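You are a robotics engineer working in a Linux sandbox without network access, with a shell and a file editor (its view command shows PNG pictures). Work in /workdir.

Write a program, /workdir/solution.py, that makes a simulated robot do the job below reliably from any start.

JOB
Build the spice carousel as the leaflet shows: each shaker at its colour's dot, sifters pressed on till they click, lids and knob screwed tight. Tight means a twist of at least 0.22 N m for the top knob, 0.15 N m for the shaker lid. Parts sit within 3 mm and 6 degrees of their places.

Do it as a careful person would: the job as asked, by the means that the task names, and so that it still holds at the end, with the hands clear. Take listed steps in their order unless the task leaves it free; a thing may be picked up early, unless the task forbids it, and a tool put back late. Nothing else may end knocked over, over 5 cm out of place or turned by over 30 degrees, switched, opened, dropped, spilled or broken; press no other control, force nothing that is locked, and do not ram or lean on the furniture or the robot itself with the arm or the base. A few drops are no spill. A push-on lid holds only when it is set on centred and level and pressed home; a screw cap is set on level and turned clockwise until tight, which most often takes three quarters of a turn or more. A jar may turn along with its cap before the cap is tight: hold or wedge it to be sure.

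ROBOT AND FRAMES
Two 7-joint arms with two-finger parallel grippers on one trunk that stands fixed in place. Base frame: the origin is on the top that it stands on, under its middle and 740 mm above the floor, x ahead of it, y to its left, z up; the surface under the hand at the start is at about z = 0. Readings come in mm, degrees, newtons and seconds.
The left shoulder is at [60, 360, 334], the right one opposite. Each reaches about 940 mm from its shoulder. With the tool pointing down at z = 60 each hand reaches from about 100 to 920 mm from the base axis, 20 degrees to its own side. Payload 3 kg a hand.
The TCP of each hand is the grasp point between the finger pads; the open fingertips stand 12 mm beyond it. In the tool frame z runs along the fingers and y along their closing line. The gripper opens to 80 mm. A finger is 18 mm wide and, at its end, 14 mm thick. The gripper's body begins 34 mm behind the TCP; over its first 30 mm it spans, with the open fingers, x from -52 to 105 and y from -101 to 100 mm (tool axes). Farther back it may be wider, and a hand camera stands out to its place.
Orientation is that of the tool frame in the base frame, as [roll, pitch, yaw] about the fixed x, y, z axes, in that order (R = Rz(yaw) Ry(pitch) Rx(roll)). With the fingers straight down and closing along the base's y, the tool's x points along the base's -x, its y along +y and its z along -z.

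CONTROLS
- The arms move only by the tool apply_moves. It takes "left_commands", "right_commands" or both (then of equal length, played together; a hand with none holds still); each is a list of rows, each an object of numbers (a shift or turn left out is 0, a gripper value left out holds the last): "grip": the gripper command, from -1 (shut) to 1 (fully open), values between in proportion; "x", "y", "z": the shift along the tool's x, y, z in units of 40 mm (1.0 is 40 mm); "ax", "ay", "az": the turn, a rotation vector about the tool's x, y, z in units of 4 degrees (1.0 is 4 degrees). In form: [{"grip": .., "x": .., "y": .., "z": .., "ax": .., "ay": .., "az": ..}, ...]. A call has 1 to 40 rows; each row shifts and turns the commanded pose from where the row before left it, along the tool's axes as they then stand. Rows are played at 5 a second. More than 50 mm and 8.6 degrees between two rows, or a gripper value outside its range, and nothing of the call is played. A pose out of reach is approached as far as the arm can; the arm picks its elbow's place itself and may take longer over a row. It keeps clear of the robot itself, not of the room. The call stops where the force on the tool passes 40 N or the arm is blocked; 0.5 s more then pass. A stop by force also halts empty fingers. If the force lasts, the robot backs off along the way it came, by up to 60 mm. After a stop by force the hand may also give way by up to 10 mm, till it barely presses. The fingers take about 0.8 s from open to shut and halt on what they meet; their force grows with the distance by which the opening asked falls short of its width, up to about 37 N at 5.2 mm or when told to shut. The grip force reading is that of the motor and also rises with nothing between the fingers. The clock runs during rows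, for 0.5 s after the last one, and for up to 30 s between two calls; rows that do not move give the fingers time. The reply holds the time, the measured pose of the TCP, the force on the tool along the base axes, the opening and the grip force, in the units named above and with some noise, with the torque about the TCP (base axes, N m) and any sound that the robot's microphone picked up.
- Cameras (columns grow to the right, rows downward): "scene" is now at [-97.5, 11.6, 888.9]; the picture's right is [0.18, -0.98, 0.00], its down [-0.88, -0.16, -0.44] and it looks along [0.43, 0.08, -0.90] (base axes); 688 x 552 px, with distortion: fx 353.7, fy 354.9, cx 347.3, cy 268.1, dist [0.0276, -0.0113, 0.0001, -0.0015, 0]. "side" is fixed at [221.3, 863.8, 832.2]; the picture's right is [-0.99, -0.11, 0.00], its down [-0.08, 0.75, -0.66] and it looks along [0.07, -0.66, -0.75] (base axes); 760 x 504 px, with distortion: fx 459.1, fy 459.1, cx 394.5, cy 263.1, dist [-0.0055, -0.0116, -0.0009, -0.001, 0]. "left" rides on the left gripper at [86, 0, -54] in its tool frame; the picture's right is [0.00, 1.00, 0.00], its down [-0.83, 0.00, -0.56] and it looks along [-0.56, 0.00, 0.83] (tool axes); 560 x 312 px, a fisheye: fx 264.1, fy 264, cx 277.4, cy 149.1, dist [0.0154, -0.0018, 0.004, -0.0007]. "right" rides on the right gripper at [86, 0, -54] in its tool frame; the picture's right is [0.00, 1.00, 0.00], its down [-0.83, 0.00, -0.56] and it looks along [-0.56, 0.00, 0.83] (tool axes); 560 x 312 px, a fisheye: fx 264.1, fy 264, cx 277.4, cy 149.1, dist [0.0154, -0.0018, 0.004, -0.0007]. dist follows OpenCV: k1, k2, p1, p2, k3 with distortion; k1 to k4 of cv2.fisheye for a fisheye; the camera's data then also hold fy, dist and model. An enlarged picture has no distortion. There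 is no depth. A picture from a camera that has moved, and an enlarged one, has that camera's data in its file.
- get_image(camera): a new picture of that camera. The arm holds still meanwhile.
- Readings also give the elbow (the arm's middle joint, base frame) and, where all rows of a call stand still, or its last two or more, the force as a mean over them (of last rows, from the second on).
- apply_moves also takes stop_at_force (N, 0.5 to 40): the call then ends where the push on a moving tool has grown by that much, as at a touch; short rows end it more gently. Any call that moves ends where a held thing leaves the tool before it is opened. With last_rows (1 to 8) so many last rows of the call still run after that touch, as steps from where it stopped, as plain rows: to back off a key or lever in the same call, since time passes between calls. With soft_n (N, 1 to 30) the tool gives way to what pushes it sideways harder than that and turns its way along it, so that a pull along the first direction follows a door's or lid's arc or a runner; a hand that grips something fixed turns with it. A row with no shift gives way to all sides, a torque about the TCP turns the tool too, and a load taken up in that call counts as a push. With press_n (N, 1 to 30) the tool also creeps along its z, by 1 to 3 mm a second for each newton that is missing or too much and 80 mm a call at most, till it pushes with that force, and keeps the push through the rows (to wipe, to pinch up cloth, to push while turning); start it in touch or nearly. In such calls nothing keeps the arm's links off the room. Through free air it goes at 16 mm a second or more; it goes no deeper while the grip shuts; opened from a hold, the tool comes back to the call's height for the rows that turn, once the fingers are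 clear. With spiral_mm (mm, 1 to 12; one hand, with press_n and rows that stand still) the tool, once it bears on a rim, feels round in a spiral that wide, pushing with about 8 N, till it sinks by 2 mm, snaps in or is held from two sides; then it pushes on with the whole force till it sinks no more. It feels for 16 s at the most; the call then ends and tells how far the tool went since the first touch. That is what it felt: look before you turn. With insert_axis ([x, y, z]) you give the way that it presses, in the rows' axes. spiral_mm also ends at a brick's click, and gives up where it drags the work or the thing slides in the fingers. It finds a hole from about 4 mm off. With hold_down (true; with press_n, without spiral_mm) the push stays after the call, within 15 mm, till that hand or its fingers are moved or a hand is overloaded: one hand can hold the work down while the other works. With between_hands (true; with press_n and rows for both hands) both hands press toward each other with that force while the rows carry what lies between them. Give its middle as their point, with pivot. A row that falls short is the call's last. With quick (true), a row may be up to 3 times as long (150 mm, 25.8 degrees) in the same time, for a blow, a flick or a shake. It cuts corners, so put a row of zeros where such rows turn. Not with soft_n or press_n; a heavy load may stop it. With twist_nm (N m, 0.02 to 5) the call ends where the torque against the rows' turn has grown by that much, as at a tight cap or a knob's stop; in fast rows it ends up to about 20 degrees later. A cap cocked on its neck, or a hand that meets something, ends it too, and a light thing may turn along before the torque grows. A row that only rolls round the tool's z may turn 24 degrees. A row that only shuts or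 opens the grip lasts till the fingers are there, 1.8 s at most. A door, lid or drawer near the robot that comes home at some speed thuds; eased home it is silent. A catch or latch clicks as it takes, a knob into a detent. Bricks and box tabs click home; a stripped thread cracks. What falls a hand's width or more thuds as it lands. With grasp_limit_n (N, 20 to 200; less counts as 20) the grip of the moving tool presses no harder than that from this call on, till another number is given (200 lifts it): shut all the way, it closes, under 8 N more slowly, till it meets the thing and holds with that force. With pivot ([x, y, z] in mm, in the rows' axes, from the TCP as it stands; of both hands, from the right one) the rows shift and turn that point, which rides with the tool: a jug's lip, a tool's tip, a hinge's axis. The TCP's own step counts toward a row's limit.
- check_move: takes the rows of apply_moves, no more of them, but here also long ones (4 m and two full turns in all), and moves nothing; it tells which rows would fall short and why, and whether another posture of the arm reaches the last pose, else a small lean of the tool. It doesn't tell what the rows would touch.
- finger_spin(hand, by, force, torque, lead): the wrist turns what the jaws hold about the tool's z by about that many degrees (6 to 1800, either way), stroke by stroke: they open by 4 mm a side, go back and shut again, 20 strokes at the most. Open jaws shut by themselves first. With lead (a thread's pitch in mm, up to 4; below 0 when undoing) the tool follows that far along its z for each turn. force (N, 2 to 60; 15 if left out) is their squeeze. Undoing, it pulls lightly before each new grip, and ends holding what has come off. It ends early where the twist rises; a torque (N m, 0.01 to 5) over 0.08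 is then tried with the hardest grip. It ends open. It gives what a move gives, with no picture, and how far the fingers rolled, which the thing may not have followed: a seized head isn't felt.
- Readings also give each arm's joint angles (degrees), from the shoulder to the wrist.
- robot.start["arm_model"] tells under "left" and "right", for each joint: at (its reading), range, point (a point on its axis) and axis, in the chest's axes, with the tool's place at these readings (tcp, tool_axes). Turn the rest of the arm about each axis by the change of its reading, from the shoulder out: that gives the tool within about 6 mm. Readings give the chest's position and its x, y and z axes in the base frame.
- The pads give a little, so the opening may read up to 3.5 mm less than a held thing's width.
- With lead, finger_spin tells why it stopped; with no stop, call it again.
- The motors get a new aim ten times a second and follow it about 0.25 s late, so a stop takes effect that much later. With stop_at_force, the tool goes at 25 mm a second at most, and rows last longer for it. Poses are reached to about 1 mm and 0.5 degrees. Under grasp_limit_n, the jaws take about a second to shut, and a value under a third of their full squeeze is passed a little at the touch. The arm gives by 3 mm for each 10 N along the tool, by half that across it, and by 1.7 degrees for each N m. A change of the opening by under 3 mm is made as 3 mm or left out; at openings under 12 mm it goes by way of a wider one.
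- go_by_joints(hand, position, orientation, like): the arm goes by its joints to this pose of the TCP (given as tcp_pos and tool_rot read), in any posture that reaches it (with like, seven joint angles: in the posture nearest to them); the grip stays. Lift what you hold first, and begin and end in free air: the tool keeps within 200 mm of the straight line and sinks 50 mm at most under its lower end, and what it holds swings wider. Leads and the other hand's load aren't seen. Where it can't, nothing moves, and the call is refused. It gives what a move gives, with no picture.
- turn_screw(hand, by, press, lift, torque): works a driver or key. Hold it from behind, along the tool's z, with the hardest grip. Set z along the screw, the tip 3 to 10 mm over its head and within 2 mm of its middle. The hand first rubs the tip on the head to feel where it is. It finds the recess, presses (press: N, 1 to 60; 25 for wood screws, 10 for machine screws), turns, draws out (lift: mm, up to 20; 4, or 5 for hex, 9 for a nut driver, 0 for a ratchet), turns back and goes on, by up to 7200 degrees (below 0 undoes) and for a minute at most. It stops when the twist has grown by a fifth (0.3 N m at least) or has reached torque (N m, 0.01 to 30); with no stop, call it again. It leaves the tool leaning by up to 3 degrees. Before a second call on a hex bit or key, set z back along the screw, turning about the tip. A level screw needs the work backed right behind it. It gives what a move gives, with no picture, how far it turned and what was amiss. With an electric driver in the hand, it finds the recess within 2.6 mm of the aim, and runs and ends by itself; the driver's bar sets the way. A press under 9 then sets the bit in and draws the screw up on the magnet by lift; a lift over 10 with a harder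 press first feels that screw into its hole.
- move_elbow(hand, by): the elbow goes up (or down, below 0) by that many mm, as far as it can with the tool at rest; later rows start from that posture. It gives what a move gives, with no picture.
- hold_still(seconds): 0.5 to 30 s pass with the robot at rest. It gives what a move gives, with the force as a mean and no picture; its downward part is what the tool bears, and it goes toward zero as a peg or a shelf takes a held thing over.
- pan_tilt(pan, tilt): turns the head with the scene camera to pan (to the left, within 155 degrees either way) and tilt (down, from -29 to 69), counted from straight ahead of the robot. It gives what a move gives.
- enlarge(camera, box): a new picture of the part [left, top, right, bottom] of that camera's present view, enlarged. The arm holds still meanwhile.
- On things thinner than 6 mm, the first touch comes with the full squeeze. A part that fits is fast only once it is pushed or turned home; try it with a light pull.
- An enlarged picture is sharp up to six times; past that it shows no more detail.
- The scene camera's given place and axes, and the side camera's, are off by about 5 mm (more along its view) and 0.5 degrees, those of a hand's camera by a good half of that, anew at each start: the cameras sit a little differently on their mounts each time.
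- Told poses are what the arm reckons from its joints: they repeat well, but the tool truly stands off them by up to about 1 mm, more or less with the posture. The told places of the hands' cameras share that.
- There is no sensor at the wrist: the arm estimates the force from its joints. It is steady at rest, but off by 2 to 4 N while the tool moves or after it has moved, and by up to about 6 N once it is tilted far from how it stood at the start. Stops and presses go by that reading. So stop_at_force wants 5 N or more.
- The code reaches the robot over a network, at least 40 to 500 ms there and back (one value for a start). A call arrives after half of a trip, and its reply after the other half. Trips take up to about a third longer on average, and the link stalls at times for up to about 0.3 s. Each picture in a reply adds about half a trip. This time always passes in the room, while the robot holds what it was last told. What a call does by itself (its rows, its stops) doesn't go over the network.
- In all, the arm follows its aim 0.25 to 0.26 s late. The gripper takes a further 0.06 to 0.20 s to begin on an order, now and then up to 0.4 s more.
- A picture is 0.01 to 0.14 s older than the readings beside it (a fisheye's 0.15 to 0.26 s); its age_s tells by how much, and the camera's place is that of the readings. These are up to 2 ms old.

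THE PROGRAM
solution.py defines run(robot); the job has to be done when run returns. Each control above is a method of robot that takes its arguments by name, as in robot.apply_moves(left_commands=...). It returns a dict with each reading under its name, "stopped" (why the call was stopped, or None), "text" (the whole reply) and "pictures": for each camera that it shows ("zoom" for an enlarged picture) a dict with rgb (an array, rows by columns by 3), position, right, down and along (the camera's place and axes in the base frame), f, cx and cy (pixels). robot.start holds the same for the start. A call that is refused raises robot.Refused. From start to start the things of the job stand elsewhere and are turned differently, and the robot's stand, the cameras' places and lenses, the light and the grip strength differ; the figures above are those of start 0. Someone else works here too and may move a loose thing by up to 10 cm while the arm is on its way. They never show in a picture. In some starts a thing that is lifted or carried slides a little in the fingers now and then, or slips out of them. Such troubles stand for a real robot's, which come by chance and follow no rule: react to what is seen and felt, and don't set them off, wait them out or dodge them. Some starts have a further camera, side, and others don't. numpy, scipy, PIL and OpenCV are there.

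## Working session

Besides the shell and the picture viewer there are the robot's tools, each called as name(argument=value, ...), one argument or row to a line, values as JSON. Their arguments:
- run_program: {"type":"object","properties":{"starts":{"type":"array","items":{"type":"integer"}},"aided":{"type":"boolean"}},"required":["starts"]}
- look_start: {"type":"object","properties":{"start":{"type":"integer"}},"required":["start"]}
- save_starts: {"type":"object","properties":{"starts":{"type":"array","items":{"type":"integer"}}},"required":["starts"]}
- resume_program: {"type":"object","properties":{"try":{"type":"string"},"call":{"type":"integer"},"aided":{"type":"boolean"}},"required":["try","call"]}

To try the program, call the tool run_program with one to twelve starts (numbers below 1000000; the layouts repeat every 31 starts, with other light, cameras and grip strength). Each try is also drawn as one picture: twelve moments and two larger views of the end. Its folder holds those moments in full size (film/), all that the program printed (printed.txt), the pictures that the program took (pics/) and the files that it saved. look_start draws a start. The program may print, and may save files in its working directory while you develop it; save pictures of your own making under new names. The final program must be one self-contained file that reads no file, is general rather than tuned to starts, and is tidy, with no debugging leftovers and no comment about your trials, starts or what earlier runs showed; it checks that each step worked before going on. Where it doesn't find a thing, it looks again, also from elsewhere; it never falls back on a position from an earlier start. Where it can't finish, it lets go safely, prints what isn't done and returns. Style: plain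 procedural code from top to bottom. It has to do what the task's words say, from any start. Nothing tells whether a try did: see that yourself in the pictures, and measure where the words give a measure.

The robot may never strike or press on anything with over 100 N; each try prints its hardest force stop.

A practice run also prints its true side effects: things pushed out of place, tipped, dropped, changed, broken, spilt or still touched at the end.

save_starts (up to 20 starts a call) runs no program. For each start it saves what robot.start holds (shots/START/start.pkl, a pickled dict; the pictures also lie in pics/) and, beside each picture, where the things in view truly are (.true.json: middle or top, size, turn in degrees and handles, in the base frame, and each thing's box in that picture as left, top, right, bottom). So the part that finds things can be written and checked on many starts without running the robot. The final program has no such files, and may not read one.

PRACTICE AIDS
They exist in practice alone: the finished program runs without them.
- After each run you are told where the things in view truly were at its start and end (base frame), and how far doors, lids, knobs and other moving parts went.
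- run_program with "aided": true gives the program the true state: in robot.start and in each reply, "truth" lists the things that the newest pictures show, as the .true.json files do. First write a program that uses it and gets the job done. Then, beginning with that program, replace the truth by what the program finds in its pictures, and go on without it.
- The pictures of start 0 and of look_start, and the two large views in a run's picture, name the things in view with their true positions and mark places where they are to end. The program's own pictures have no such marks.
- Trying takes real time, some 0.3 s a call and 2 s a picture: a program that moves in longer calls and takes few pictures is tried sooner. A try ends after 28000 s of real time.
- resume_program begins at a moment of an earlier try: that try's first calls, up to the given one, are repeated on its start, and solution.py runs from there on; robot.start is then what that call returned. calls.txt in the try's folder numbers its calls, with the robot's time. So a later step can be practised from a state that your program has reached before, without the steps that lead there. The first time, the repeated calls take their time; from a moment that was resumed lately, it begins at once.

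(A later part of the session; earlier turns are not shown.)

```bash
cd /workdir && cat src/p4*.py src/p5*.py
```

```text
# ---------------------------------------------------------------- finding things

def plan_view(picture, height, step=1.0):
    """The picture redrawn on a level plane: colours, what is in view, and each cell's place."""
    x, y = np.meshgrid(np.arange(*TABLE_X, 20.0), np.arange(*TABLE_Y, 20.0), indexing='ij')
    shown = inside(picture, project(picture, np.dstack([x, y, 0 * x + height])))
    if not shown.any():
        shown[0, 0] = True
    x, y = np.meshgrid(np.arange(x[shown].min() - 20, x[shown].max() + 20, step),
                       np.arange(y[shown].min() - 20, y[shown].max() + 20, step), indexing='ij')
    places = np.dstack([x, y, 0 * x + height])
    pixels = project(picture, places).astype(np.float32)
    scale = picture['f'] / max(picture['camera'][2, 3] - height, 50)
    smooth = cv2.GaussianBlur(picture['rgb'], (0, 0), max(0.3, 0.35 * scale * step))
    colours = cv2.remap(smooth, pixels, None, cv2.INTER_LINEAR, borderMode=cv2.BORDER_REPLICATE)
    return colours, inside(picture, pixels), places


def round_edges(view, radius):
    """Places in a plan view round which an edge runs at this radius."""
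    field, shown, places = view
    span = np.arange(-int(radius + 4), int(radius + 4) + 1)
    offsets = np.dstack(np.meshgrid(span, span)).astype(np.float32)
    band = np.exp(-((length(offsets) - radius) / (1 + radius / 70)) ** 2 / 2)
    kernel = doubled(unit(offsets)) * (band / band.sum())[..., None]
    worth = sum(cv2.filter2D(field[..., part] * shown, -1, kernel[..., part], borderType=cv2.BORDER_CONSTANT)
                for part in (0, 1))
    peaks = (worth == cv2.dilate(worth, np.ones((15, 15)))) & (worth > 0.27)
    return places[peaks][np.argsort(-worth[peaks])[:12]]


def colours_at(picture, points):
    pixels = project(picture, points)
    return sample(picture['rgb'], pixels)[inside(picture, pixels)].astype(float) + 2


def colour_round(picture, pose, radius, height):
    """The median colour on a circle round a part's axis."""
    colours = colours_at(picture, carry(pose, outline(0, radius, 36)[0] + [0, 0, height]))
    return np.median(colours, 0) if len(colours) else np.ones(3)


def tint(colours):
    """Red against green and green against blue, as logarithms."""
    return -np.diff(np.log(colours), axis=-1)


def table_colour(picture):
    """The commonest colour on the bluish side of what lies where the table is."""
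    colours, shown, _ = plan_view(picture, 0, 6.0)
    colours = colours[shown].astype(float) + 2
    colours = colours[colours.max(1) > 35]
    if len(colours) < 20:
        return np.full(3, 128.0)
    warmth = tint(colours).sum(1)
    return np.median(colours[warmth <= np.percentile(warmth, 25)], 0)


def like_table(colours, table):
    brightness = np.log(colours.mean(-1) / table.mean())
    return (length(tint(colours) - tint(table)) < 0.1) & (brightness > -1.0) & (brightness < 0.45)


def bare_share(picture, pose, radius, table):
    """The share of a circle on the table that shows the table's colour."""
    colours = colours_at(picture, carry(pose, outline(0, radius, 36)[0]))
    return like_table(colours, table).mean() if len(colours) else 0.0


def looks_like(picture, kind, pose, table):
    for radius, height, brightness, warmth in LOOKS[kind]:
        colour = colour_round(picture, pose, radius, height)
        if not (brightness[0] < colour.mean() / table.mean() < brightness[1]
                and warmth[0] < np.sum(tint(colour) - tint(table)) < warmth[1]):
            return False
    return True


def spice_of(colour, known):
    """The spice with this colour, or None if none is near it."""
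    name = min(known, key=lambda name: length(colour - known[name]))
    return name if length(colour - known[name]) < 0.25 else None


def read_label(picture, pose, screens):
    """The spice of a shaker, by the label that faces the camera; None if that is hidden."""
    face = pose @ turn(z=90 * round(bearing(carry(inverse(pose), picture['camera'][:3, 3])) / 90))
    bands, white = (carry(face, list(itertools.product([22], range(-12, 13), heights)))
                    for heights in ((33, 35, 51.5, 53.5), (39.5, 40.5, 46.5, 47.5)))
    if not visible(picture, np.vstack([bands, white]), screens + picture['hand']).all():
        return None
    return spice_of(np.median(colours_at(picture, bands), 0) / np.percentile(colours_at(picture, white), 75, 0), BANDS)


def read_dots(picture, pose, screens):
    """For each spice, the number of the rack's pocket with its dot; None if one is not clear."""
    dots = [pose @ turn(z=72 * pocket) @ shift(DOT_RADIUS, 0, 30) for pocket in range(5)]
    if not visible(picture, np.array([dot[:3, 3] for dot in dots]), screens + picture['hand']).all():
        return None
    names = [spice_of(colour_round(picture, dot, 3, 0) / colour_round(picture, dot, 8.3, 0), DOTS) for dot in dots]
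    return {name: pocket for pocket, name in enumerate(names)} if set(names) == set(DOTS) else None


def covered(picture, solids, margin=0.0):
    """A mask of the pixels in which the solids show."""
    mask = np.zeros(picture['rgb'].shape[:2], np.uint8)
    round_about = outline(0, 1, 12)[0]
    for into, half, radius in solids:
        rim = (radius + margin) * round_about + np.sign(round_about) * half
        corners = carry(inverse(into), np.vstack([rim + [0, 0, half[2]], rim - [0, 0, half[2]]]))
        corners = corners[carry(inverse(picture['camera']), corners)[:, 2] > 5]
        if len(corners):
            cv2.fillConvexPoly(mask, cv2.convexHull(project(picture, corners).astype(np.int32)), 1)
    return mask


def solids_of(some):
    return [piece for thing in some for piece in part_solids(thing['kind'], thing['pose'])]


def top_of(kind, pose):
    return carry(pose, [0, 0, RIMS[kind][0][1]])


def scan(picture, screens):
    """The parts that stand on the table in a picture, where no screen hides it."""
    table, hidden, found, views = table_colour(picture), covered(picture, screens), [], {}
    for kind in LOOKS:
        radius, height = RIMS[kind][0]
        if height not in views:
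            colours, shown, places = plan_view(picture, height)
            views[height] = levelled(edge_field(colours)), shown, places
        for place in round_edges(views[height], radius):
            guess, others = shift(*place[:2]), solids_of(found)
            if (sample(hidden, project(picture, guess[:3, 3])) or not looks_like(picture, kind, guess, table)
                    or bare_share(picture, guess, 1.15 * RADIUS[kind] + 10, table) < 0.25
                    or distance(guess[:3, 3] + [0, 0, 5], others) < RADIUS[kind] - 6
                    or not visible(picture, place[None], others)[0]):
                continue
            pose, worth = match_standing(picture, kind, guess, 4, SYMMETRY[kind] / 2, others)
            if worth > 0.5:
                found.append(dict(kind=kind, pose=pose, fitted=False,
                                  blur=length(place - picture['camera'][:3, 3]) / worth))
    return found


def loose(kind=None):
    return [thing for thing in things if not thing['fitted'] and kind in (None, thing['kind'])]


def fitted(kind=None):
    return [thing for thing in things if thing['fitted'] and kind in (None, thing['kind'])]


def forget(thing):
    things[:] = [other for other in things if other is not thing]


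def lose_sight_of(thing):
    bot['last seen'] = place_of(thing) * [1, 1, 0]
    forget(thing)


def place_of(thing):
    return thing['pose'][:3, 3]


def apart(point, other):
    """The level distance between points."""
    return length((np.asarray(point) - other)[..., :2])


def take_in(picture):
    """Brings the list of loose things up to date with a picture."""
    table, limits = table_colour(picture), bot['table']
    for old in loose():
        radius, height = RIMS[old['kind']][0]
        if (inside(picture, project(picture, top_of(old['kind'], old['pose'])), 12)
                and bare_share(picture, old['pose'] @ shift(z=height), 0.6 * radius, table) > 0.75):
            forget(old)
    for new in scan(picture, room + picture['hand'] + solids_of(fitted())):
        x, y, _ = place_of(new)
        rivals = [old for old in loose()
                  if apart(place_of(old), place_of(new)) < 0.75 * (RADIUS[old['kind']] + RADIUS[new['kind']])]
        if (x < limits['back'] and limits['right'] < y < limits['left']
                and all(new['blur'] < 1.5 * old['blur'] for old in rivals)):
            for old in rivals:
                forget(old)
            things.append(dict(new, seen=bot['time_s']))


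def find_leaflet(picture):
    """The pose of the bright sheet that leans at the back of the table."""
    def border(inset):
        up, across = np.linspace(10, 250, 16), np.linspace(inset - 210, 210 - inset, 24)
        return np.vstack([np.c_[0 * across + inset, across], np.c_[up, 0 * up + across[0]],
                          np.c_[up, 0 * up + across[-1]]]) @ np.eye(3)[:2]

    light = np.log(cv2.GaussianBlur(picture['rgb'].min(2).astype(np.float32), (0, 0), 1) + 20)
    slides = np.array(list(itertools.product(range(400, 700, 6), range(-300, 600, 6), [10])), float)
    best = (-9, None)
    for yaw in range(-12, 13, 2):
        pose = turn(z=yaw) @ turn(y=-LEAFLET_SLOPE)
        inner, outer = (sample(light, project(picture, carry(pose, border(inset)) + slides[:, None]))
                        for inset in (6, -6))
        worth = np.clip(inner - outer, -0.4, 0.4).mean(1)
        if worth.max() > best[0]:
            best = (worth.max(), shift(*slides[worth.argmax()]) @ pose)
    return best[1]


def map_room(picture):
    """Notes the bare table, and the walls, leaflet, mast and arm bases as obstacles."""
    colours, shown, places = plan_view(picture, 0, 5.0)
    bare = ndimage.binary_opening(like_table(colours + 2.0, table_colour(picture)) & shown, iterations=3)
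    back = places[bare.sum(1) > 30, 0, 0].max()
    right, left = places[0, bare.sum(0) > 30, 1][[0, -1]]
    bot['table'] = dict(back=back, right=right, left=left, places=places[::4, ::4].reshape(-1, 3),
                        bare=5 * ndimage.distance_transform_edt(bare)[::4, ::4].ravel())
    base = np.eye(4)
    room[:] = [solid(base, (back, -1500, 0), (back + 100, 1500, 1200)),
               solid(base, (-500, right - 140, 0), (1000, right - 40, 1200)),
               solid(find_leaflet(picture), (-4, -214, -40), (300, 214, 3)),
               solid(base, (0, 0, 0), (0, 0, 48), 49), solid(base, (-45, -26, 48), (45, 26, 88)),
               solid(base, (-110, -26, 88), (82, 26, 110)),
               solid(shift(8, 0, 110) @ turn(y=-9), (0, 0, 0), (0, 0, 760), 18)]
    for hand in HANDS:
        foot = shift(*hands[hand]['shoulder'][:2]) @ shift(-5)
        room.extend([solid(foot, (0, 0, 0), (0, 0, 140), 114), solid(foot, (0, 0, 140), (0, 0, 400), 95)])


# ---------------------------------------------------------------- planning

@functools.cache
def hand_points(gap):
    """Points all over the hand, in the tool frame."""
    pieces = []
    for low, high in hand_boxes(gap):
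        steps = [np.linspace(start, end, int(abs(end - start) / 13) + 2) for start, end in zip(low, high)]
        grid = np.stack(np.meshgrid(*steps), -1).reshape(-1, 3)
        pieces.append(grid[np.any(np.isclose(grid, low) | np.isclose(grid, high), 1)])
    return np.vstack(pieces)


@functools.cache
def part_points(kind):
    """Points on a part's sides and underside, in its own frame."""
    pieces = []
    for half, radius, bottom, top in BODY[kind]:
        rim = outline(half, radius, int(radius / 2) + 6)[0]
        pieces += [rim + [0, 0, height] for height in np.linspace(bottom, top, int((top - bottom) / 15) + 2)]
        pieces += [rim * share + [0, 0, bottom] for share in np.arange(0, 1, 14 / (half + radius))]
    return np.vstack(pieces)


def other_hand(hand):
    return HANDS[hand == 'left']


def obstacles(hand, near, *ignored):
    """The room, the other arm and the things round a point, or all things if that is None."""
    around = [thing for thing in things if not any(thing is other for other in ignored)
              and (near is None or apart(place_of(thing), near) < 230 + RADIUS[thing['kind']])]
    return solids_of(around) + room + hands[other_hand(hand)]['parked']


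def clearance(hand, joints, points, solids):
    """The least room that the forearm and these points of the tool have in a posture."""
    pose, bones, _ = forward(hand, joints)
    arm = np.vstack([np.linspace(bones[3], bones[4], 6), carry(pose, [0, 0, -215])])
    away = distance(np.vstack([arm, carry(pose, points)]), solids)
    return min(away[:7].min() - 62, away[7:].min())


def is_barred(hand, pose):
    """Whether the hand has just failed to get to a pose like this one."""
    return any(hand == other and length(pose[:3, 3] - barred[:3, 3]) < 45
               and abs(wrap(heading_of(pose) - heading_of(barred))) < 40 for other, barred in bot['barred'])


def ease(hand, poses, points, solids, floor=0.0):
    """The least room that the arm and these points of the tool have in the poses.

    A joint near its limit counts as little room. The search ends once it is under the floor.
    """
    joints, least = None, 40.0
    for pose in poses:
        joints, spare = posture(hand, pose, joints)
        least = min(least, -1 if is_barred(hand, pose) else 2.5 * (spare - 2))
        if least > floor:
            least = min(least, clearance(hand, joints, points, solids))
        if least <= floor:
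            break
    return least


def hands_for(point):
    """The hands that may reach a point, the better placed one first."""
    def awkwardness(hand):
        return abs(apart(point, hands[hand]['shoulder']) - 540) - 110 * (bot.get('working') == hand)

    return sorted((hand for hand in HANDS if apart(point, hands[hand]['shoulder']) < 940), key=awkwardness)


def opening(kind):
    return GRIP[kind][1] + 13


def level_of(pose):
    """The height of what a part stands on; the table's, unless it plainly stands higher."""
    return pose[2, 3] * (pose[2, 3] > 4)


def grasps(hand, thing, lean):
    """(ease, tool pose) for taking a thing with this lean, the best first."""
    kind, slant = thing['kind'], np.radians(lean)
    height = level_of(thing['pose']) + max(GRIP[kind][0], 12 * np.cos(slant) + 9.5 * abs(np.sin(slant)) + 1.3)
    solids, points, ways = obstacles(hand, place_of(thing), thing), hand_points(opening(kind)), []
    swing = bearing(place_of(thing) - hands[hand]['shoulder'])
    for heading in bearing(thing['pose'][:3, 0]) + np.arange(0, 360, 10):
        pose = hand_pose([*place_of(thing)[:2], height], heading, lean)
        worth = ease(hand, [pose], points, solids)
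        if worth > 0:
            loaded = np.vstack([points, carry(inverse(pose) @ thing['pose'], part_points(kind))])
            out = pose @ shift(z=-70)
            worth = min(worth, ease(hand, [pose @ shift(z=-30), out, shift(z=50) @ out], loaded, solids))
        if worth > 0:
            ways.append((min(worth, 14) - abs(wrap(heading - swing - 180)) / 300, pose))
    return sorted(ways, key=lambda way: -way[0])


def seat_on(mate, kind, pocket=None):
    """The place of a part of this kind on the fitted part that bears it."""
    offset = shift(z=FIT[kind]['seat'])
    if pocket is not None:
        offset = turn(z=72 * pocket) @ shift(POCKET_RADIUS) @ offset
    return dict(FIT[kind], mate=mate, offset=offset)


def spot_at(point):
    """A place on the table, in the form of a seat."""
    return dict(mate=None, offset=shift(*point[:2]), meets=0, rests=0, leans=ANY_LEAN)


def seat_pose(seat):
    return seat['mate']['pose'] @ seat['offset'] if seat['mate'] else seat['offset']


def over_seat(grip, seat, angle, height):
    """The tool's pose with the part this high over the seat, turned by the angle."""
    return shift(z=height) @ seat_pose(seat) @ turn(z=angle) @ inverse(grip)


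def lowest_pose(kind, grip, seat, angle):
    """The tool's pose with the part on the seat, or as near to that as the rod allows."""
    pose = over_seat(grip, seat, angle, 0)
    if seat['mate'] and kind in ('ring', 'rack'):
        pose[2, 3] = LOWEST_OVER_ROD
    return pose


def hover_height(seat):
    """How far above its seat a part is held for the last look."""
    return max(seat['meets'] + 40, 128 - seat_pose(seat)[2, 3])


def blind_heading(hand, point):
    """The heading over a point that lies beyond both ends of the wrist's roll."""
    arm = hands[hand]
    return bearing(point - arm['shoulder']) + np.sign(arm['axes'][6, 2]) * arm['limits'][6].mean()


def placing_ease(hand, thing, grip, seat, angle):
    """The room that a hand has for setting a part on a seat, turned by the angle."""
    kind, goal = thing['kind'], seat_pose(seat)[:3, 3]
    beneath = [part for part in fitted() if seat['mate'] and apart(place_of(part), goal) < 10]
    points, lowest = hand_points(opening(kind)), lowest_pose(kind, grip, seat, angle)
    if not seat['mate']:
        points = np.vstack([points, carry(grip, part_points(kind))])
    poses = [lowest, shift(z=30) @ lowest, over_seat(grip, seat, angle, hover_height(seat))]
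    return min(ease(hand, poses, points, obstacles(hand, goal, thing, *beneath)), 14)


def best_placing(hand, thing, grip, seat):
    """(ease, angle, free turn from there) of the best way to set a held part on a seat."""
    kind, goal = thing['kind'], seat_pose(seat)
    angles = np.arange(0, -360, -90 if seat['mate'] and kind == 'shaker' else -10)
    eases, ways = [placing_ease(hand, thing, grip, seat, angle) for angle in angles], []
    for index, angle in enumerate(angles):
        worth, stroke = eases[index], 0
        if 'pitch' in seat:
            while stroke < seat['stroke'] and eases[(index + stroke // 10 + 1) % 36] > 3:
                stroke += 10
            worth = (min(worth, 3) + 7 * stroke / seat['stroke']) * (stroke >= 30 and worth > 3)
        if kind == 'rack' and worth > 8:
            worth += abs(wrap(bearing(goal[:3, 0]) + angle - blind_heading('right', goal[:3, 3]), 72)) / 2
        ways.append((worth, angle, stroke))
    return max(ways)


def plan_carry(thing, seats):
    """(hand, grasp, seat) by which a thing best gets to one of the seats, or None."""
    best = (1.5, None)
    for lean in seats[0]['leans']:
        for hand in hands_for(place_of(thing)):
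            ways = grasps(hand, thing, lean)[:12 if thing['kind'] == 'shaker' else 1]
            for seat, (worth, grasp) in itertools.product(seats, ways):
                if worth > best[0]:
                    worth = min(worth, best_placing(hand, thing, inverse(grasp) @ thing['pose'], seat)[0])
                if worth > best[0]:
                    best = (worth, (hand, grasp, seat))
                if best[0] > 7.5:
                    return best[1]
    return best[1]


def berth(kind):
    """How far from the carousel's axis a loose part has to stand."""
    return RADIUS[kind] + (RADIUS['foot'] + 20 if kind in ('ring', 'rack') else RADIUS['rack'] + 32)


def free_spots(thing, hand):
    """Places where a thing can be put down out of the way and taken up again by this hand with ease."""
    kind, places = thing['kind'], bot['table']['places']
    fixed = distance(places + [0, 0, 100], room) - RADIUS[kind]
    space = distance(places + [0, 0, 5], solids_of(other for other in things if other is not thing) + room) - RADIUS[kind]
    lacks = [abs(apart(places, hands[hand]['shoulder']) - 520) - 110, 70 - space, (130 - fixed) / 2]
    cost = apart(places, place_of(thing)) + 4 * np.maximum(lacks, 0).sum(0)
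    fit = (bot['table']['bare'] > RADIUS[kind]) & (space > 25) & (apart(places, place_of(thing)) > 50)
    if kind != 'foot':
        fit &= apart(places, bot['site']) > berth(kind) + 15
    spots = []
    while fit.any() and len(spots) < 12:
        spot = places[np.where(fit, cost, np.inf).argmin()]
        fit &= apart(places, spot) > 90
        spots.append(spot_at(spot))
    return spots


def choose_site(foot):
    """Where to build: in reach of both hands, clear of the room, with the fewest things to move."""
    places = np.vstack([place_of(foot), bot['table']['places']])
    left, right = (apart(places, hands[hand]['shoulder']) for hand in HANDS)
    lack = np.max([325 - left, left - 620, 460 - right, right - 650, 195 - distance(places + [0, 0, 130], room),
                   0 * left], 0)
    cost = lack / 5 + (apart(places, place_of(foot)) > 0) + abs(right - 560) / 300
    for thing in loose():
        if thing is not foot:
            cost += apart(places, place_of(thing)) < berth(thing['kind'])
    return places[cost.argmin()] * [1, 1, 0]


def polar(hand, pose):
    """A tool pose as reach and swing from the shoulder, height, roll and lean."""
    way = pose[:3, 3] - hands[hand]['shoulder']
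    roll = wrap(heading_of(pose) - bearing(way) - 180)
    joint = np.sign(hands[hand]['axes'][6, 2]) * posture(hand, pose)[0][6]
    return np.array([length(way[:2]), bearing(way), pose[2, 3], joint + wrap(roll - joint), lean_of(pose)])


def route(hand, goal, gap):
    """A way to the goal, clear of all that is known: the pose to rise to, and those to swing through."""
    start, load = hands[hand]['aim'], hands[hand]['load']
    points = hand_points(round(gap))
    if load:
        points = np.vstack([points, carry(load['grip'], part_points(load['thing']['kind']))])
    solids = obstacles(hand, None, load and load['thing'])
    ends = np.array([polar(hand, start), polar(hand, goal)])
    safe = HEIGHT['shaker'] + 22 + max(pose[2, 3] - carry(pose, points)[:, 2].min() for pose in (start, goal))
    enough = min(20, *(ease(hand, [pose], points, solids, -50) - 1.5 for pose in (start, goal)))
    best = (min(enough, 1), None)
    for rise, bulge in itertools.product((0, 40, 80, 130, 200), (0, -60, 60, -130, 130)):
        high = ends.copy()
        high[:, 2] = np.maximum(ends[:, 2], safe + rise)
        hops, stations = max(int(abs(ends[1, 1] - ends[0, 1]) / 60) + 1, 3 if bulge else 1), []
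        for share in np.linspace(0, 1, hops + 1)[1:]:
            reach, swing, height, roll, lean = high[0] + share * (high[1] - high[0])
            spot = hands[hand]['shoulder'] + (reach + bulge * np.sin(np.pi * share)) * towards(swing)
            stations.append(hand_pose([*spot[:2], height], swing + 180 + roll, lean))
        top, stations[-1] = (shift(z=up) @ pose for up, pose in zip(high[:, 2] - ends[:, 2], (start, goal)))
        upright_ways = [shift(z=up) @ pose for pose, height in zip((start, goal), high[:, 2] - ends[:, 2])
                        for up in np.arange(35, height, 35)]
        worth = ease(hand, upright_ways + stations, points, solids, best[0])
        postures = [posture(hand, top, joints_of(hand))[0]] + [posture(hand, pose)[0] for pose in stations]
        for before, after in zip(postures, postures[1:]):
            for joints in np.linspace(before, after, int(np.max(abs(after - before) / [4, 4, 4, 4, 8, 8, 10])) + 2):
                if worth > best[0]:
                    worth = min(worth, clearance(hand, joints, points, solids))
        if worth > best[0]:
            best = (worth, (top, stations))
        if worth >= enough:
            break
    if best[1] is None:
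        raise Setback('no clear way for the %s hand' % hand)
    return best[1]


def view_pose(point, aside=0, only=None, leans=(-25, -8, -42, 10)):
    """A hand and a pose of it from which its camera looks down on a point of the table."""
    point = np.array([*point[:2], 25.0])
    for lean, hand in itertools.product(leans, only or hands_for(point)):
        solids = obstacles(hand, None)
        for extra in (0, 30, -30, 60, -60, 90, -90, 135, -135, 180):
            heading = bearing(point - hands[hand]['shoulder']) + 180 + aside + extra
            eye = point + 330 * unit(towards(heading) * np.tan(np.radians(lean + 28)) + [0, 0, 1])
            pose = hand_pose(eye - carry(hand_pose((0, 0, 0), heading, lean), CAMERA_PLACE), heading, lean)
            sight = distance(np.linspace(point, eye, 24), room + hands[other_hand(hand)]['parked'])
            if sight.min() > min(sight[0], 25) / 3 and ease(hand, [pose], hand_points(60), solids, 25) > 25:
                return hand, pose
    return None, None
```

```bash
cd /workdir && cat src/p6*.py src/p7*.py
```

```text
# ---------------------------------------------------------------- going about and looking

def has_lost(hand):
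    load = hands[hand]['load']
    return load and gap_of(hand) < GRIP[load['thing']['kind']][1] - 5


def check_load(hand):
    if has_lost(hand):
        raise Setback('the %s has slipped out of the fingers' % hands[hand]['load']['thing']['kind'])


def check_move_done(hand):
    check_load(hand)
    if bot['stopped']:
        raise Setback('the %s hand was %s' % (hand, bot['stopped']))


def go(hand, poses, gap=None, **options):
    """A move through free air."""
    move(hand, poses, gap, **options)
    check_move_done(hand)
    if poses and length(tool(hand)[:3, 3] - poses[-1][:3, 3]) > 7:
        bot['barred'].append((hand, poses[-1]))
        raise Setback('the %s hand has not got where it should' % hand)


def swing_to(hand, pose):
    """Goes to a pose by the joints, which keeps the elbow where the plans reckon with it.

    Where the robot refuses that, the way is halved, down to steps short enough for plain rows.
    """
    joints, step = posture(hand, pose)[0], inverse(tool(hand)) @ pose
    angles = Rotation.from_matrix(pose[:3, :3]).as_euler('xyz', degrees=True)
    try:
        call('go_by_joints', hand=hand, position=pose[:3, 3].tolist(), orientation=angles.tolist(), like=joints.tolist())
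        note_aim(hand, pose)
    except bot['robot'].Refused:
        if length(step[:3, 3]) < 120 and length(rotation_vector(step)) < 45:
            move(hand, [pose], stride=36)
        else:
            swing_to(hand, forward(hand, (joints_of(hand) + joints) / 2)[0])
            swing_to(hand, pose)
    check_move_done(hand)


def cross_to(hand, goal, gap):
    """Takes a hand up, across and down to a pose."""
    top, stations = route(hand, goal, max(gap or 0, gap_of(hand)))
    stride = 36 if hands[hand]['load'] else 48
    if top[2, 3] > hands[hand]['aim'][2, 3] + 3:
        go(hand, [top], stride=stride)
    for station in stations:
        swing_to(hand, station)
    go(hand, [goal], gap, stride=stride, rest=2)


def park(hand):
    goal = hand_pose(*PARK[hand])
    if length(tool(hand)[:3, 3] - goal[:3, 3]) > 15:
        if not room:
            go(hand, [shift(z=goal[2, 3] - tool(hand)[2, 3]) @ tool(hand)])
        cross_to(hand, goal, 80)


def travel(hand, goal, gap=None):
    """Takes a hand to a pose in free air, with the other one out of the way."""
    park(other_hand(hand))
    bot['working'] = hand
    step = inverse(hands[hand]['aim']) @ goal
    try:
        if length(step[:2, 3]) < 20 and length(rotation_vector(step)) < 8:
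            go(hand, [goal], gap, stride=36, rest=2)
        else:
            cross_to(hand, goal, gap)
    except Setback:
        if not has_lost(hand):
            bot['barred'].append((hand, goal))
        raise
    if length(tool(hand)[:3, 3] - goal[:3, 3]) > 2:
        go(hand, [goal], rest=2)


def look_round(point, aside=0, only=None):
    """Looks at the table round a point with a hand's camera."""
    hand, pose = view_pose(point, aside, only)
    if hand:
        travel(hand, pose, 80)
        take_in(snap(hand, [*point[:2], 25], 175))


def park_both():
    for hand in HANDS:
        park(hand)


def look_from_head():
    park_both()
    for x, y in itertools.product((190, 520), (-380, -50, 280, 610)):
        take_in(scene_snap((x, y, 0), 230))


def search(found, hints):
    """Looks at the hinted places and then all over the table, from two sides, till found() holds."""
    table = bot['table']
    grid = [np.array([x, y, 0]) for x in np.linspace(130, table['back'] - 140, 3)
            for y in np.linspace(table['right'] + 110, table['left'] - 130, 6)]
    grid.sort(key=lambda place: apart(hints, place).min())
    for aside in (0, 100):
        for index, place in enumerate(list(hints) + grid):
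            if found():
                return
            if index == len(hints) + 2:
                look_from_head()
            if not found():
                look_round(place, aside)
    if not found():
        raise Setback('a part is nowhere to be seen')


def confirm(thing, only=None):
    """Looks at a loose thing from near by. Gives it as it now stands, or None if it is not there."""
    for aside in (0, 100):
        began = bot['time_s']
        look_round(place_of(thing), aside, only)
        same = [other for other in loose(thing['kind'])
                if other['seen'] > began and apart(place_of(other), place_of(thing)) < 30]
        if same:
            return min(same, key=lambda other: apart(place_of(other), place_of(thing)))
        if not any(other is thing for other in things):
            return None
    forget(thing)
    return None


def screens_round(hand, thing):
    """What may hide a thing from a hand's camera."""
    load = hands[hand]['load']
    screens = solids_of(other for other in things if other is not thing and other is not (load and load['thing'])
                        and apart(place_of(other), place_of(thing)) < 200)
    if load:
        screens += part_solids(load['thing']['kind'], tool(hand) @ load['grip'])
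    return screens + room[2:]


def locate(hand, thing, reach, swing=0):
    """A close look at an upright thing near its known pose: its pose and how well that agrees."""
    kind = thing['kind']
    bot['picture'] = snap(hand, carry(thing['pose'], [0, 0, 0.7 * RIMS[kind][0][1]]),
                          1.15 * max(RADIUS[kind], 0.55 * RIMS[kind][0][1]) + reach)
    return match_standing(bot['picture'], kind, thing['pose'], reach, swing, screens_round(hand, thing))


def viewpoints(point, **options):
    """Takes a hand to one side of a point after the other, and yields the hand each time."""
    for aside in (0, 70, -70, 140):
        hand, pose = view_pose(point, aside, **options)
        if hand:
            travel(hand, pose, 80)
            yield hand


def name_spice(shaker):
    """Reads a shaker's label from the side."""
    for hand in viewpoints(place_of(shaker), leans=(10, 0, -8)):
        pose, worth = locate(hand, shaker, 10, 6)
        spice = worth > 0.5 and read_label(bot['picture'], pose, screens_round(hand, shaker))
        if spice:
            return spice
    raise Setback('the label of a shaker cannot be read')


def views_round(hand, mark):
    """Poses from which a hand's camera sees a part from several sides and distances."""
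    arm, top = hands[hand], top_of(mark['kind'], mark['pose'])
    middle = bearing(top - arm['shoulder']) + 180 + np.sign(arm['axes'][6, 2]) * arm['limits'][6].mean() / 2
    solids, views = obstacles(hand, None), []
    for roll, lean, height, aside in ((60, 0, 150, 20), (60, -15, 70, -20), (10, -15, 150, 0), (0, 0, 70, 20),
                                      (-50, -15, 100, -20), (-100, 0, 70, 0), (-100, -15, 150, -30)):
        poses = [hand_pose(top + [0, 0, height + extra] + aside * towards(middle + roll + 90), middle + roll, lean)
                 for extra in (0, 40, 80)]
        views += [pose for pose in poses if ease(hand, [pose], hand_points(80), solids, 15) > 15][:1]
    return views


def calibrate(hand):
    """Finds how the hand's camera sits on its mount, from several views of one part."""
    marks = sorted((thing for thing in loose() if thing['kind'] in ('ring', 'sifter', 'lid', 'knob')),
                   key=lambda thing: abs(apart(place_of(thing), hands[hand]['shoulder']) - 500)
                   + 60 * (thing['kind'] in ('lid', 'knob')) + 90 * (7 - len(views_round(hand, thing))))
    mark = marks and confirm(marks[bot['attempt'] % len(marks)], [hand])
    if not mark:
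        raise Setback('no part to check the camera on')
    top, views = top_of(mark['kind'], mark['pose']) * [0, 0, 1], []
    for pose in views_round(hand, mark):
        travel(hand, pose)
        seen, worth = locate(hand, mark, 8)
        if worth > 0.55:
            views.append((bot['picture'], carry(inverse(bot['picture']['camera']), seen[:3, 3] + top)))

    def misfit(values):
        errors = [values[:3] / 3, values[3:6] / 0.5, values[8:] / 1.0]
        for picture, seen in views:
            error = carry(inverse(mounted_camera(picture['tool'], picture['told'], values[:6])), values[6:] + top) - seen
            depth = error @ unit(seen)
            errors += [(error - depth * unit(seen)) / 0.12, [depth]]
        return np.concatenate(errors)

    fit = least_squares(misfit, np.r_[np.zeros(6), place_of(mark)])
    if len(views) < 5 or np.abs(fit.fun).max() > 6:
        raise Setback('the views of the %s do not agree' % mark['kind'])
    hands[hand]['mount'] = fit.x[:6]
    look_round(place_of(mark), 0, [hand])


def correct_head(overview, from_head):
    """Finds the head camera's error from parts that the hands have seen too, and takes it out."""
    eye = overview['camera'][:3, 3]
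    pairs = [(top_of(old['kind'], old['pose']), top_of(new['kind'], new['pose']))
             for old in from_head for new in loose(old['kind'])
             if new['seen'] > old['seen'] and apart(place_of(old), place_of(new)) < 28]

    def error_of(values):
        return shift(*(eye + values[:3])) @ turn(*values[3:]) @ shift(*-eye)

    def corrected(point, error):
        origin, end = carry(error, eye), carry(error, point)
        return origin + (end - origin) * (point[2] - origin[2]) / (end[2] - origin[2])

    def misfit(values):
        errors = [(corrected(old, error_of(values)) - new)[:2] / 1.5 for old, new in pairs]
        return np.concatenate([values[:3] / 6, values[3:] / 0.5] + errors)

    bot['head_error'] = error_of(least_squares(misfit, np.zeros(6), loss='soft_l1').x)
    for old in from_head:
        top = top_of(old['kind'], old['pose'])
        old['pose'] = shift(*(corrected(top, bot['head_error']) - top)) @ old['pose']
    map_room(dict(overview, camera=bot['head_error'] @ overview['camera']))


def find_all():
    """Looks for the parts that the robot itself hides from its head."""
    eye = np.array(bot['robot'].start['pictures']['scene']['position'])
    hints = [np.array([110.0, 0, 0])]
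    for hand in HANDS:
        shoulder = hands[hand]['shoulder']
        hints.append(shoulder * [1, 1, 0] + 230 * towards(bearing(shoulder - eye) / 2))
    search(lambda: all(len(loose(kind)) >= count for kind, count in COUNT.items()), hints)


def survey():
    """Maps the room and the parts, and finds the cameras' errors. Tells whether that worked."""
    if not persist(park_both):
        return False
    overview = scene_snap((450, 130, 0), 640)
    map_room(overview)
    look_from_head()
    from_head = list(things)
    if not all(persist(calibrate, hand) for hand in HANDS):
        return False
    correct_head(overview, from_head)
    return persist(find_all)


# ---------------------------------------------------------------- handling parts

def fit_in_hand(picture, kind, pose, reach):
    """A held part's pose in a picture, free to have slid and swung between the fingers."""
    axes, middle = picture['tool'][:3, :3].T, picture['tool'][:3, 3]
    for swings in (np.arange(-28, 29, 4), np.arange(-3, 4, 1.5))[reach < 5:]:
        edges = edges_in_view(picture, kind, pose)
        if len(edges[0]) < 12:
            return pose, 0.0
        poses = [nudged(pose, middle, np.r_[0, 0, 0, swing * axes[1]]) for swing in sorted(swings, key=abs)]
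        pose, step = coarse_match(picture, edges, poses, axes[[0, 2]], reach)
        reach = 2 * step
    freedom = [np.r_[3 * axes[0], 0, 0, 0], np.r_[0.3 * axes[1], 0, 0, 0], np.r_[2 * axes[2], 0, 0, 0],
               np.r_[0, 0, 0, 3 * axes[1]]]
    if SYMMETRY[kind]:
        freedom += [np.r_[0, 0, 0, 3 * pose[:3, 2]], np.r_[0, 0, 0, 0.5 * axes[0]]]
    pose = refine([(picture, edges)], pose, freedom, 0.5)
    return pose, agreement(picture, pose, edges)


def snap_load(hand, kind, pose):
    height = RIMS[kind][0][1]
    return snap(hand, carry(pose, [0, 0, height / 2]), 1.15 * max(RADIUS[kind], height / 2) + 8)


def look_in_hand(hand):
    """Measures anew how the part sits in the fingers, against the look that it had when taken.

    Tells whether it could be made out.
    """
    load = hands[hand]['load']
    kind, pose = load['thing']['kind'], tool(hand) @ load['grip'] @ inverse(load['bias'])
    picture = snap_load(hand, kind, pose)
    seen, worth = fit_in_hand(picture, kind, pose, 2)
    if worth < 0.88 * load['worth']:
        seen, worth = max((seen, worth), fit_in_hand(picture, kind, pose, 12), key=lambda fit: fit[1])
    if worth > 0.6 * load['worth']:
        load['grip'] = inverse(tool(hand)) @ seen @ load['bias']
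    return worth > 0.6 * load['worth']


def take(hand, thing, grasp):
    """Grips a loose thing, notes how it sits in the fingers and lifts it."""
    kind, (_, width) = thing['kind'], GRIP[thing['kind']]
    travel(hand, grasp @ shift(z=-70), opening(kind))
    pose, worth = locate(hand, thing, 8, SYMMETRY[kind] / 8)
    if worth < 0.5 or apart(pose[:3, 3], place_of(thing)) > 7:
        lose_sight_of(thing)
        raise Setback('the %s is no longer where it was' % kind)
    pose[2, 3] = level_of(pose)
    lead = HEIGHT[kind] + level_of(thing['pose']) - grasp[2, 3] + 22
    grasp = shift(*(pose[:2, 3] - place_of(thing)[:2]), pose[2, 3] - level_of(thing['pose'])) @ grasp
    thing['pose'] = pose
    go(hand, [grasp @ shift(z=-lead)])
    go(hand, [grasp], stop_at_force=10, rest=1)
    go(hand, [], 0)
    if abs(gap_of(hand) - width) > 3.5:
        raise Setback('the fingers have missed the %s' % kind)
    across = unit(tool(hand)[:3, 1] * [1, 1, 0])
    pose = shift(*across * (across @ (tool(hand)[:3, 3] - pose[:3, 3]))) @ pose
    seen, worth = fit_in_hand(snap_load(hand, kind, pose), kind, pose, 3)
    if SYMMETRY[kind]:
        pose = pose @ turn(z=bearing((inverse(pose) @ seen)[:3, 0]))
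    if apart(top_of(kind, seen), top_of(kind, pose)) > 1:
        pose = shift(*(top_of(kind, seen) - top_of(kind, pose))[:2]) @ pose
    hands[hand]['load'] = dict(thing=thing, grip=inverse(tool(hand)) @ pose, bias=inverse(seen) @ pose, worth=worth)
    lift = 26 if pose[2, 3] else 6
    go(hand, [shift(z=lift) @ tool(hand), shift(z=lift) @ tool(hand) @ shift(z=lift - 70)], stride=20)


def let_go(hand, rise=65):
    """Opens the fingers where they stand and draws the hand up."""
    thing, grip = hands[hand]['load']['thing'], hands[hand]['load']['grip']
    thing['pose'], hands[hand]['load'] = upright(tool(hand) @ grip), None
    move(hand, [], opening(thing['kind']))
    go(hand, [shift(z=rise) @ tool(hand)], stride=24, rest=2)


def put_down(hand, spot):
    """Sets the held part down on a spot of the table."""
    load = hands[hand]['load']
    worth, angle, _ = best_placing(hand, load['thing'], load['grip'], spot)
    if worth <= 0:
        raise Setback('no room to set the %s down' % load['thing']['kind'])
    travel(hand, over_seat(load['grip'], spot, angle, hover_height(spot)))
    sure = look_in_hand(hand)
    go(hand, [over_seat(load['grip'], spot, angle, 8 if sure else 25)], stride=24, rest=2)
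    move(hand, [over_seat(load['grip'], spot, angle, -2 if sure else -20)], stride=3, stop_at_force=7)
    check_load(hand)
    let_go(hand)
    load['thing']['pose'][2, 3] = 0


def follow_carousel(hand, reach=8):
    """Looks where the carousel stands now and moves what is known of its parts along.

    Tells whether it was there.
    """
    base = (fitted('rack') or fitted('foot'))[0]
    pose, worth = locate(hand, base, reach, min(reach, SYMMETRY[base['kind']] / 2))
    if worth > 0.42:
        pose[2, 3] = base['pose'][2, 3]
        change = pose @ inverse(base['pose'])
        for part in fitted():
            part['pose'] = change @ part['pose']
    return worth > 0.42


def height_over(hand, seat):
    """How far the held part is above its seat."""
    return (tool(hand) @ hands[hand]['load']['grip'])[2, 3] - seat_pose(seat)[2, 3]


def downwards(hand):
    return -tool(hand)[2, :3]


def sight_seat(hand, kind, mate):
    """Looks, from over the seat, where the part that bears it stands now."""
    if kind != 'rack' and not follow_carousel(hand):
        raise Setback('the carousel is not where it was')
    if mate['kind'] not in ('foot', 'rack'):
        pose, worth = locate(hand, mate, 4, SYMMETRY[mate['kind']] / 15)
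        if worth < 0.42:
            raise Setback('the %s is not where it was' % mate['kind'])
        mate['pose'] = pose


def close_in(hand, seat, angle, height):
    """Measures the grip anew and, if the hand then has room, brings the part to this height over its seat."""
    load = hands[hand]['load']
    if not look_in_hand(hand):
        raise Setback('the %s does not sit in the fingers as it should' % load['thing']['kind'])
    roomy = placing_ease(hand, load['thing'], load['grip'], seat, angle) > 0
    if roomy:
        go(hand, [over_seat(load['grip'], seat, angle, height)], stride=24, rest=2)
    return roomy


def bring(hand, seat):
    """Sets the held part on its seat, or over the rod. Tells how far the hand can turn it there."""
    load = hands[hand]['load']
    kind = load['thing']['kind']
    for attempt in range(4):
        worth, angle, stroke = best_placing(hand, load['thing'], load['grip'], seat)
        if worth <= 0:
            raise Setback('no room to set the %s on its place' % kind)
        travel(hand, over_seat(load['grip'], seat, angle, hover_height(seat)))
        sight_seat(hand, kind, seat['mate'])
        if (close_in(hand, seat, angle, seat['meets'] + 12) and close_in(hand, seat, angle, seat['meets'] + 4)
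                and lower_onto(hand, seat, angle, attempt or kind != 'shaker')):
            return stroke
        go(hand, [shift(z=hover_height(seat) - height_over(hand, seat)) @ tool(hand)], stride=15)
    raise Setback('the %s will not go onto its place' % kind)


def lower_onto(hand, seat, angle, feel):
    """Lowers the held part till it touches and, with feel, finds the way in. Tells whether it is down."""
    load = hands[hand]['load']
    kind = load['thing']['kind']
    goal = lowest_pose(kind, load['grip'], seat, angle)
    if kind not in ('ring', 'rack'):
        goal = shift(z=seat['rests'] - 2) @ goal
    move(hand, [goal], stride=3, stop_at_force=7)
    check_load(hand)
    if feel and height_over(hand, seat) > seat['rests'] + 2:
        move(hand, [], rest=5, press_n=8, spiral_mm=3, insert_axis=downwards(hand).tolist())
        check_load(hand)
        if height_over(hand, seat) < seat['meets'] - 2:
            move(hand, [shift(z=goal[2, 3] - tool(hand)[2, 3]) @ tool(hand)], stop_at_force=8)
    return height_over(hand, seat) < seat['rests'] + 2


def clicked():
    return 'snap' in bot['heard'] or 'click' in bot['heard']


def press_sifter(hand, seat):
    """Lets the sifter go and presses it with the shut fingertips. Tells whether it has clicked."""
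    bot['heard'] = ''
    let_go(hand, 28)
    slant = lean_of(tool(hand))
    touch = hand_pose(carry(seat_pose(seat), [0, 0, HEIGHT['sifter'] + 5]), heading_of(tool(hand)), slant)
    touch = touch @ shift(-9 * np.sign(slant), 0, -12)
    go(hand, [shift(z=6) @ touch], 0, rest=4)
    idle, step = push_of(hand), rows_through(np.eye(4), [shift(*1.4 * downwards(hand))], 40)
    move(hand, [touch], rest=1, stride=4)
    for _ in range(14):
        if clicked() or bot['stopped'] or push_of(hand) - idle > 30:
            break
        call('apply_moves', **{hand + '_commands': step})
    hands[hand]['aim'] = tool(hand)
    move(hand, [shift(z=20) @ tool(hand)], stride=10)
    go(hand, [shift(z=40) @ tool(hand)], opening('sifter'), rest=2)
    return clicked()


def swing_round(hand, centre, angle, sink=0.0, **options):
    """Turns the tool about the vertical through a point, anticlockwise, sinking as it goes."""
    start, count = hands[hand]['aim'], int(abs(angle) / 8.2) + 1
    return move(hand, [shift(z=-sink * share) @ spun(start, centre, angle * share)
                       for share in np.linspace(0, 1, count + 1)[1:]], **options)


def twist(hand, asked):
    """The torque against a clockwise turn, by the reading and by the wrist's lag behind the asked heading."""
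    reading = -np.array(bot[hand + '_moment']) @ tool(hand)[:3, 2]
    return (reading + wrap(heading_of(tool(hand)) - asked) / WRIST_GIVE) / 2


def tighten(hand, centre, asked, angle, torque):
    """Turns clockwise in small steps, pushing so that the carousel stays. Tells whether the twist was reached."""
    idle, twists = push_of(hand), []
    for turned in range(3, int(angle) + 1, 3):
        if swing_round(hand, centre, -3, np.clip((idle + 8 - push_of(hand)) * ARM_GIVE, 0, 1)):
            break
        twists.append(twist(hand, asked - turned))
        if len(twists) > 2 and np.mean(twists[-3:]) > torque:
            move(hand, [shift(z=max(push_of(hand) - idle, 0) * ARM_GIVE) @ hands[hand]['aim']])
            return True
    return False


def screw_down(hand, seat, stroke):
    """Turns the held knob or lid clockwise, stroke by stroke. Tells whether it has become tight.

    The thread runs free for most of its length; the twist felt there is the measure for the rest.
    """
    load, start = hands[hand]['load'], tool(hand)
    kind, centre = load['thing']['kind'], (start @ load['grip'])[:3, 3]
    free, idle = seat['thread'] - 15, [0.1]
    for turned in range(0, seat['thread'] + 300, stroke):
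        if turned:
            start = shift(z=tool(hand)[2, 3] - start[2, 3]) @ start
            move(hand, [], opening(kind))
            swing_round(hand, centre, (heading_of(start) - heading_of(tool(hand)) + 20) % 360 - 20)
            move(hand, [start], rest=1)
            move(hand, [], 0)
        quick, asked = np.clip(free - turned, 0, stroke), heading_of(tool(hand))
        move(hand, [shift(z=-1.5) @ hands[hand]['aim']])
        if quick and swing_round(hand, centre, -quick, seat['pitch'] * quick / 360, twist_nm=0.7):
            free = 0
            continue
        if quick:
            idle.append(twist(hand, asked - quick))
        if tighten(hand, centre, asked - quick, stroke - quick, seat['torque'] + np.median(idle)):
            return turned + stroke > seat['thread'] - 60
    return False
```

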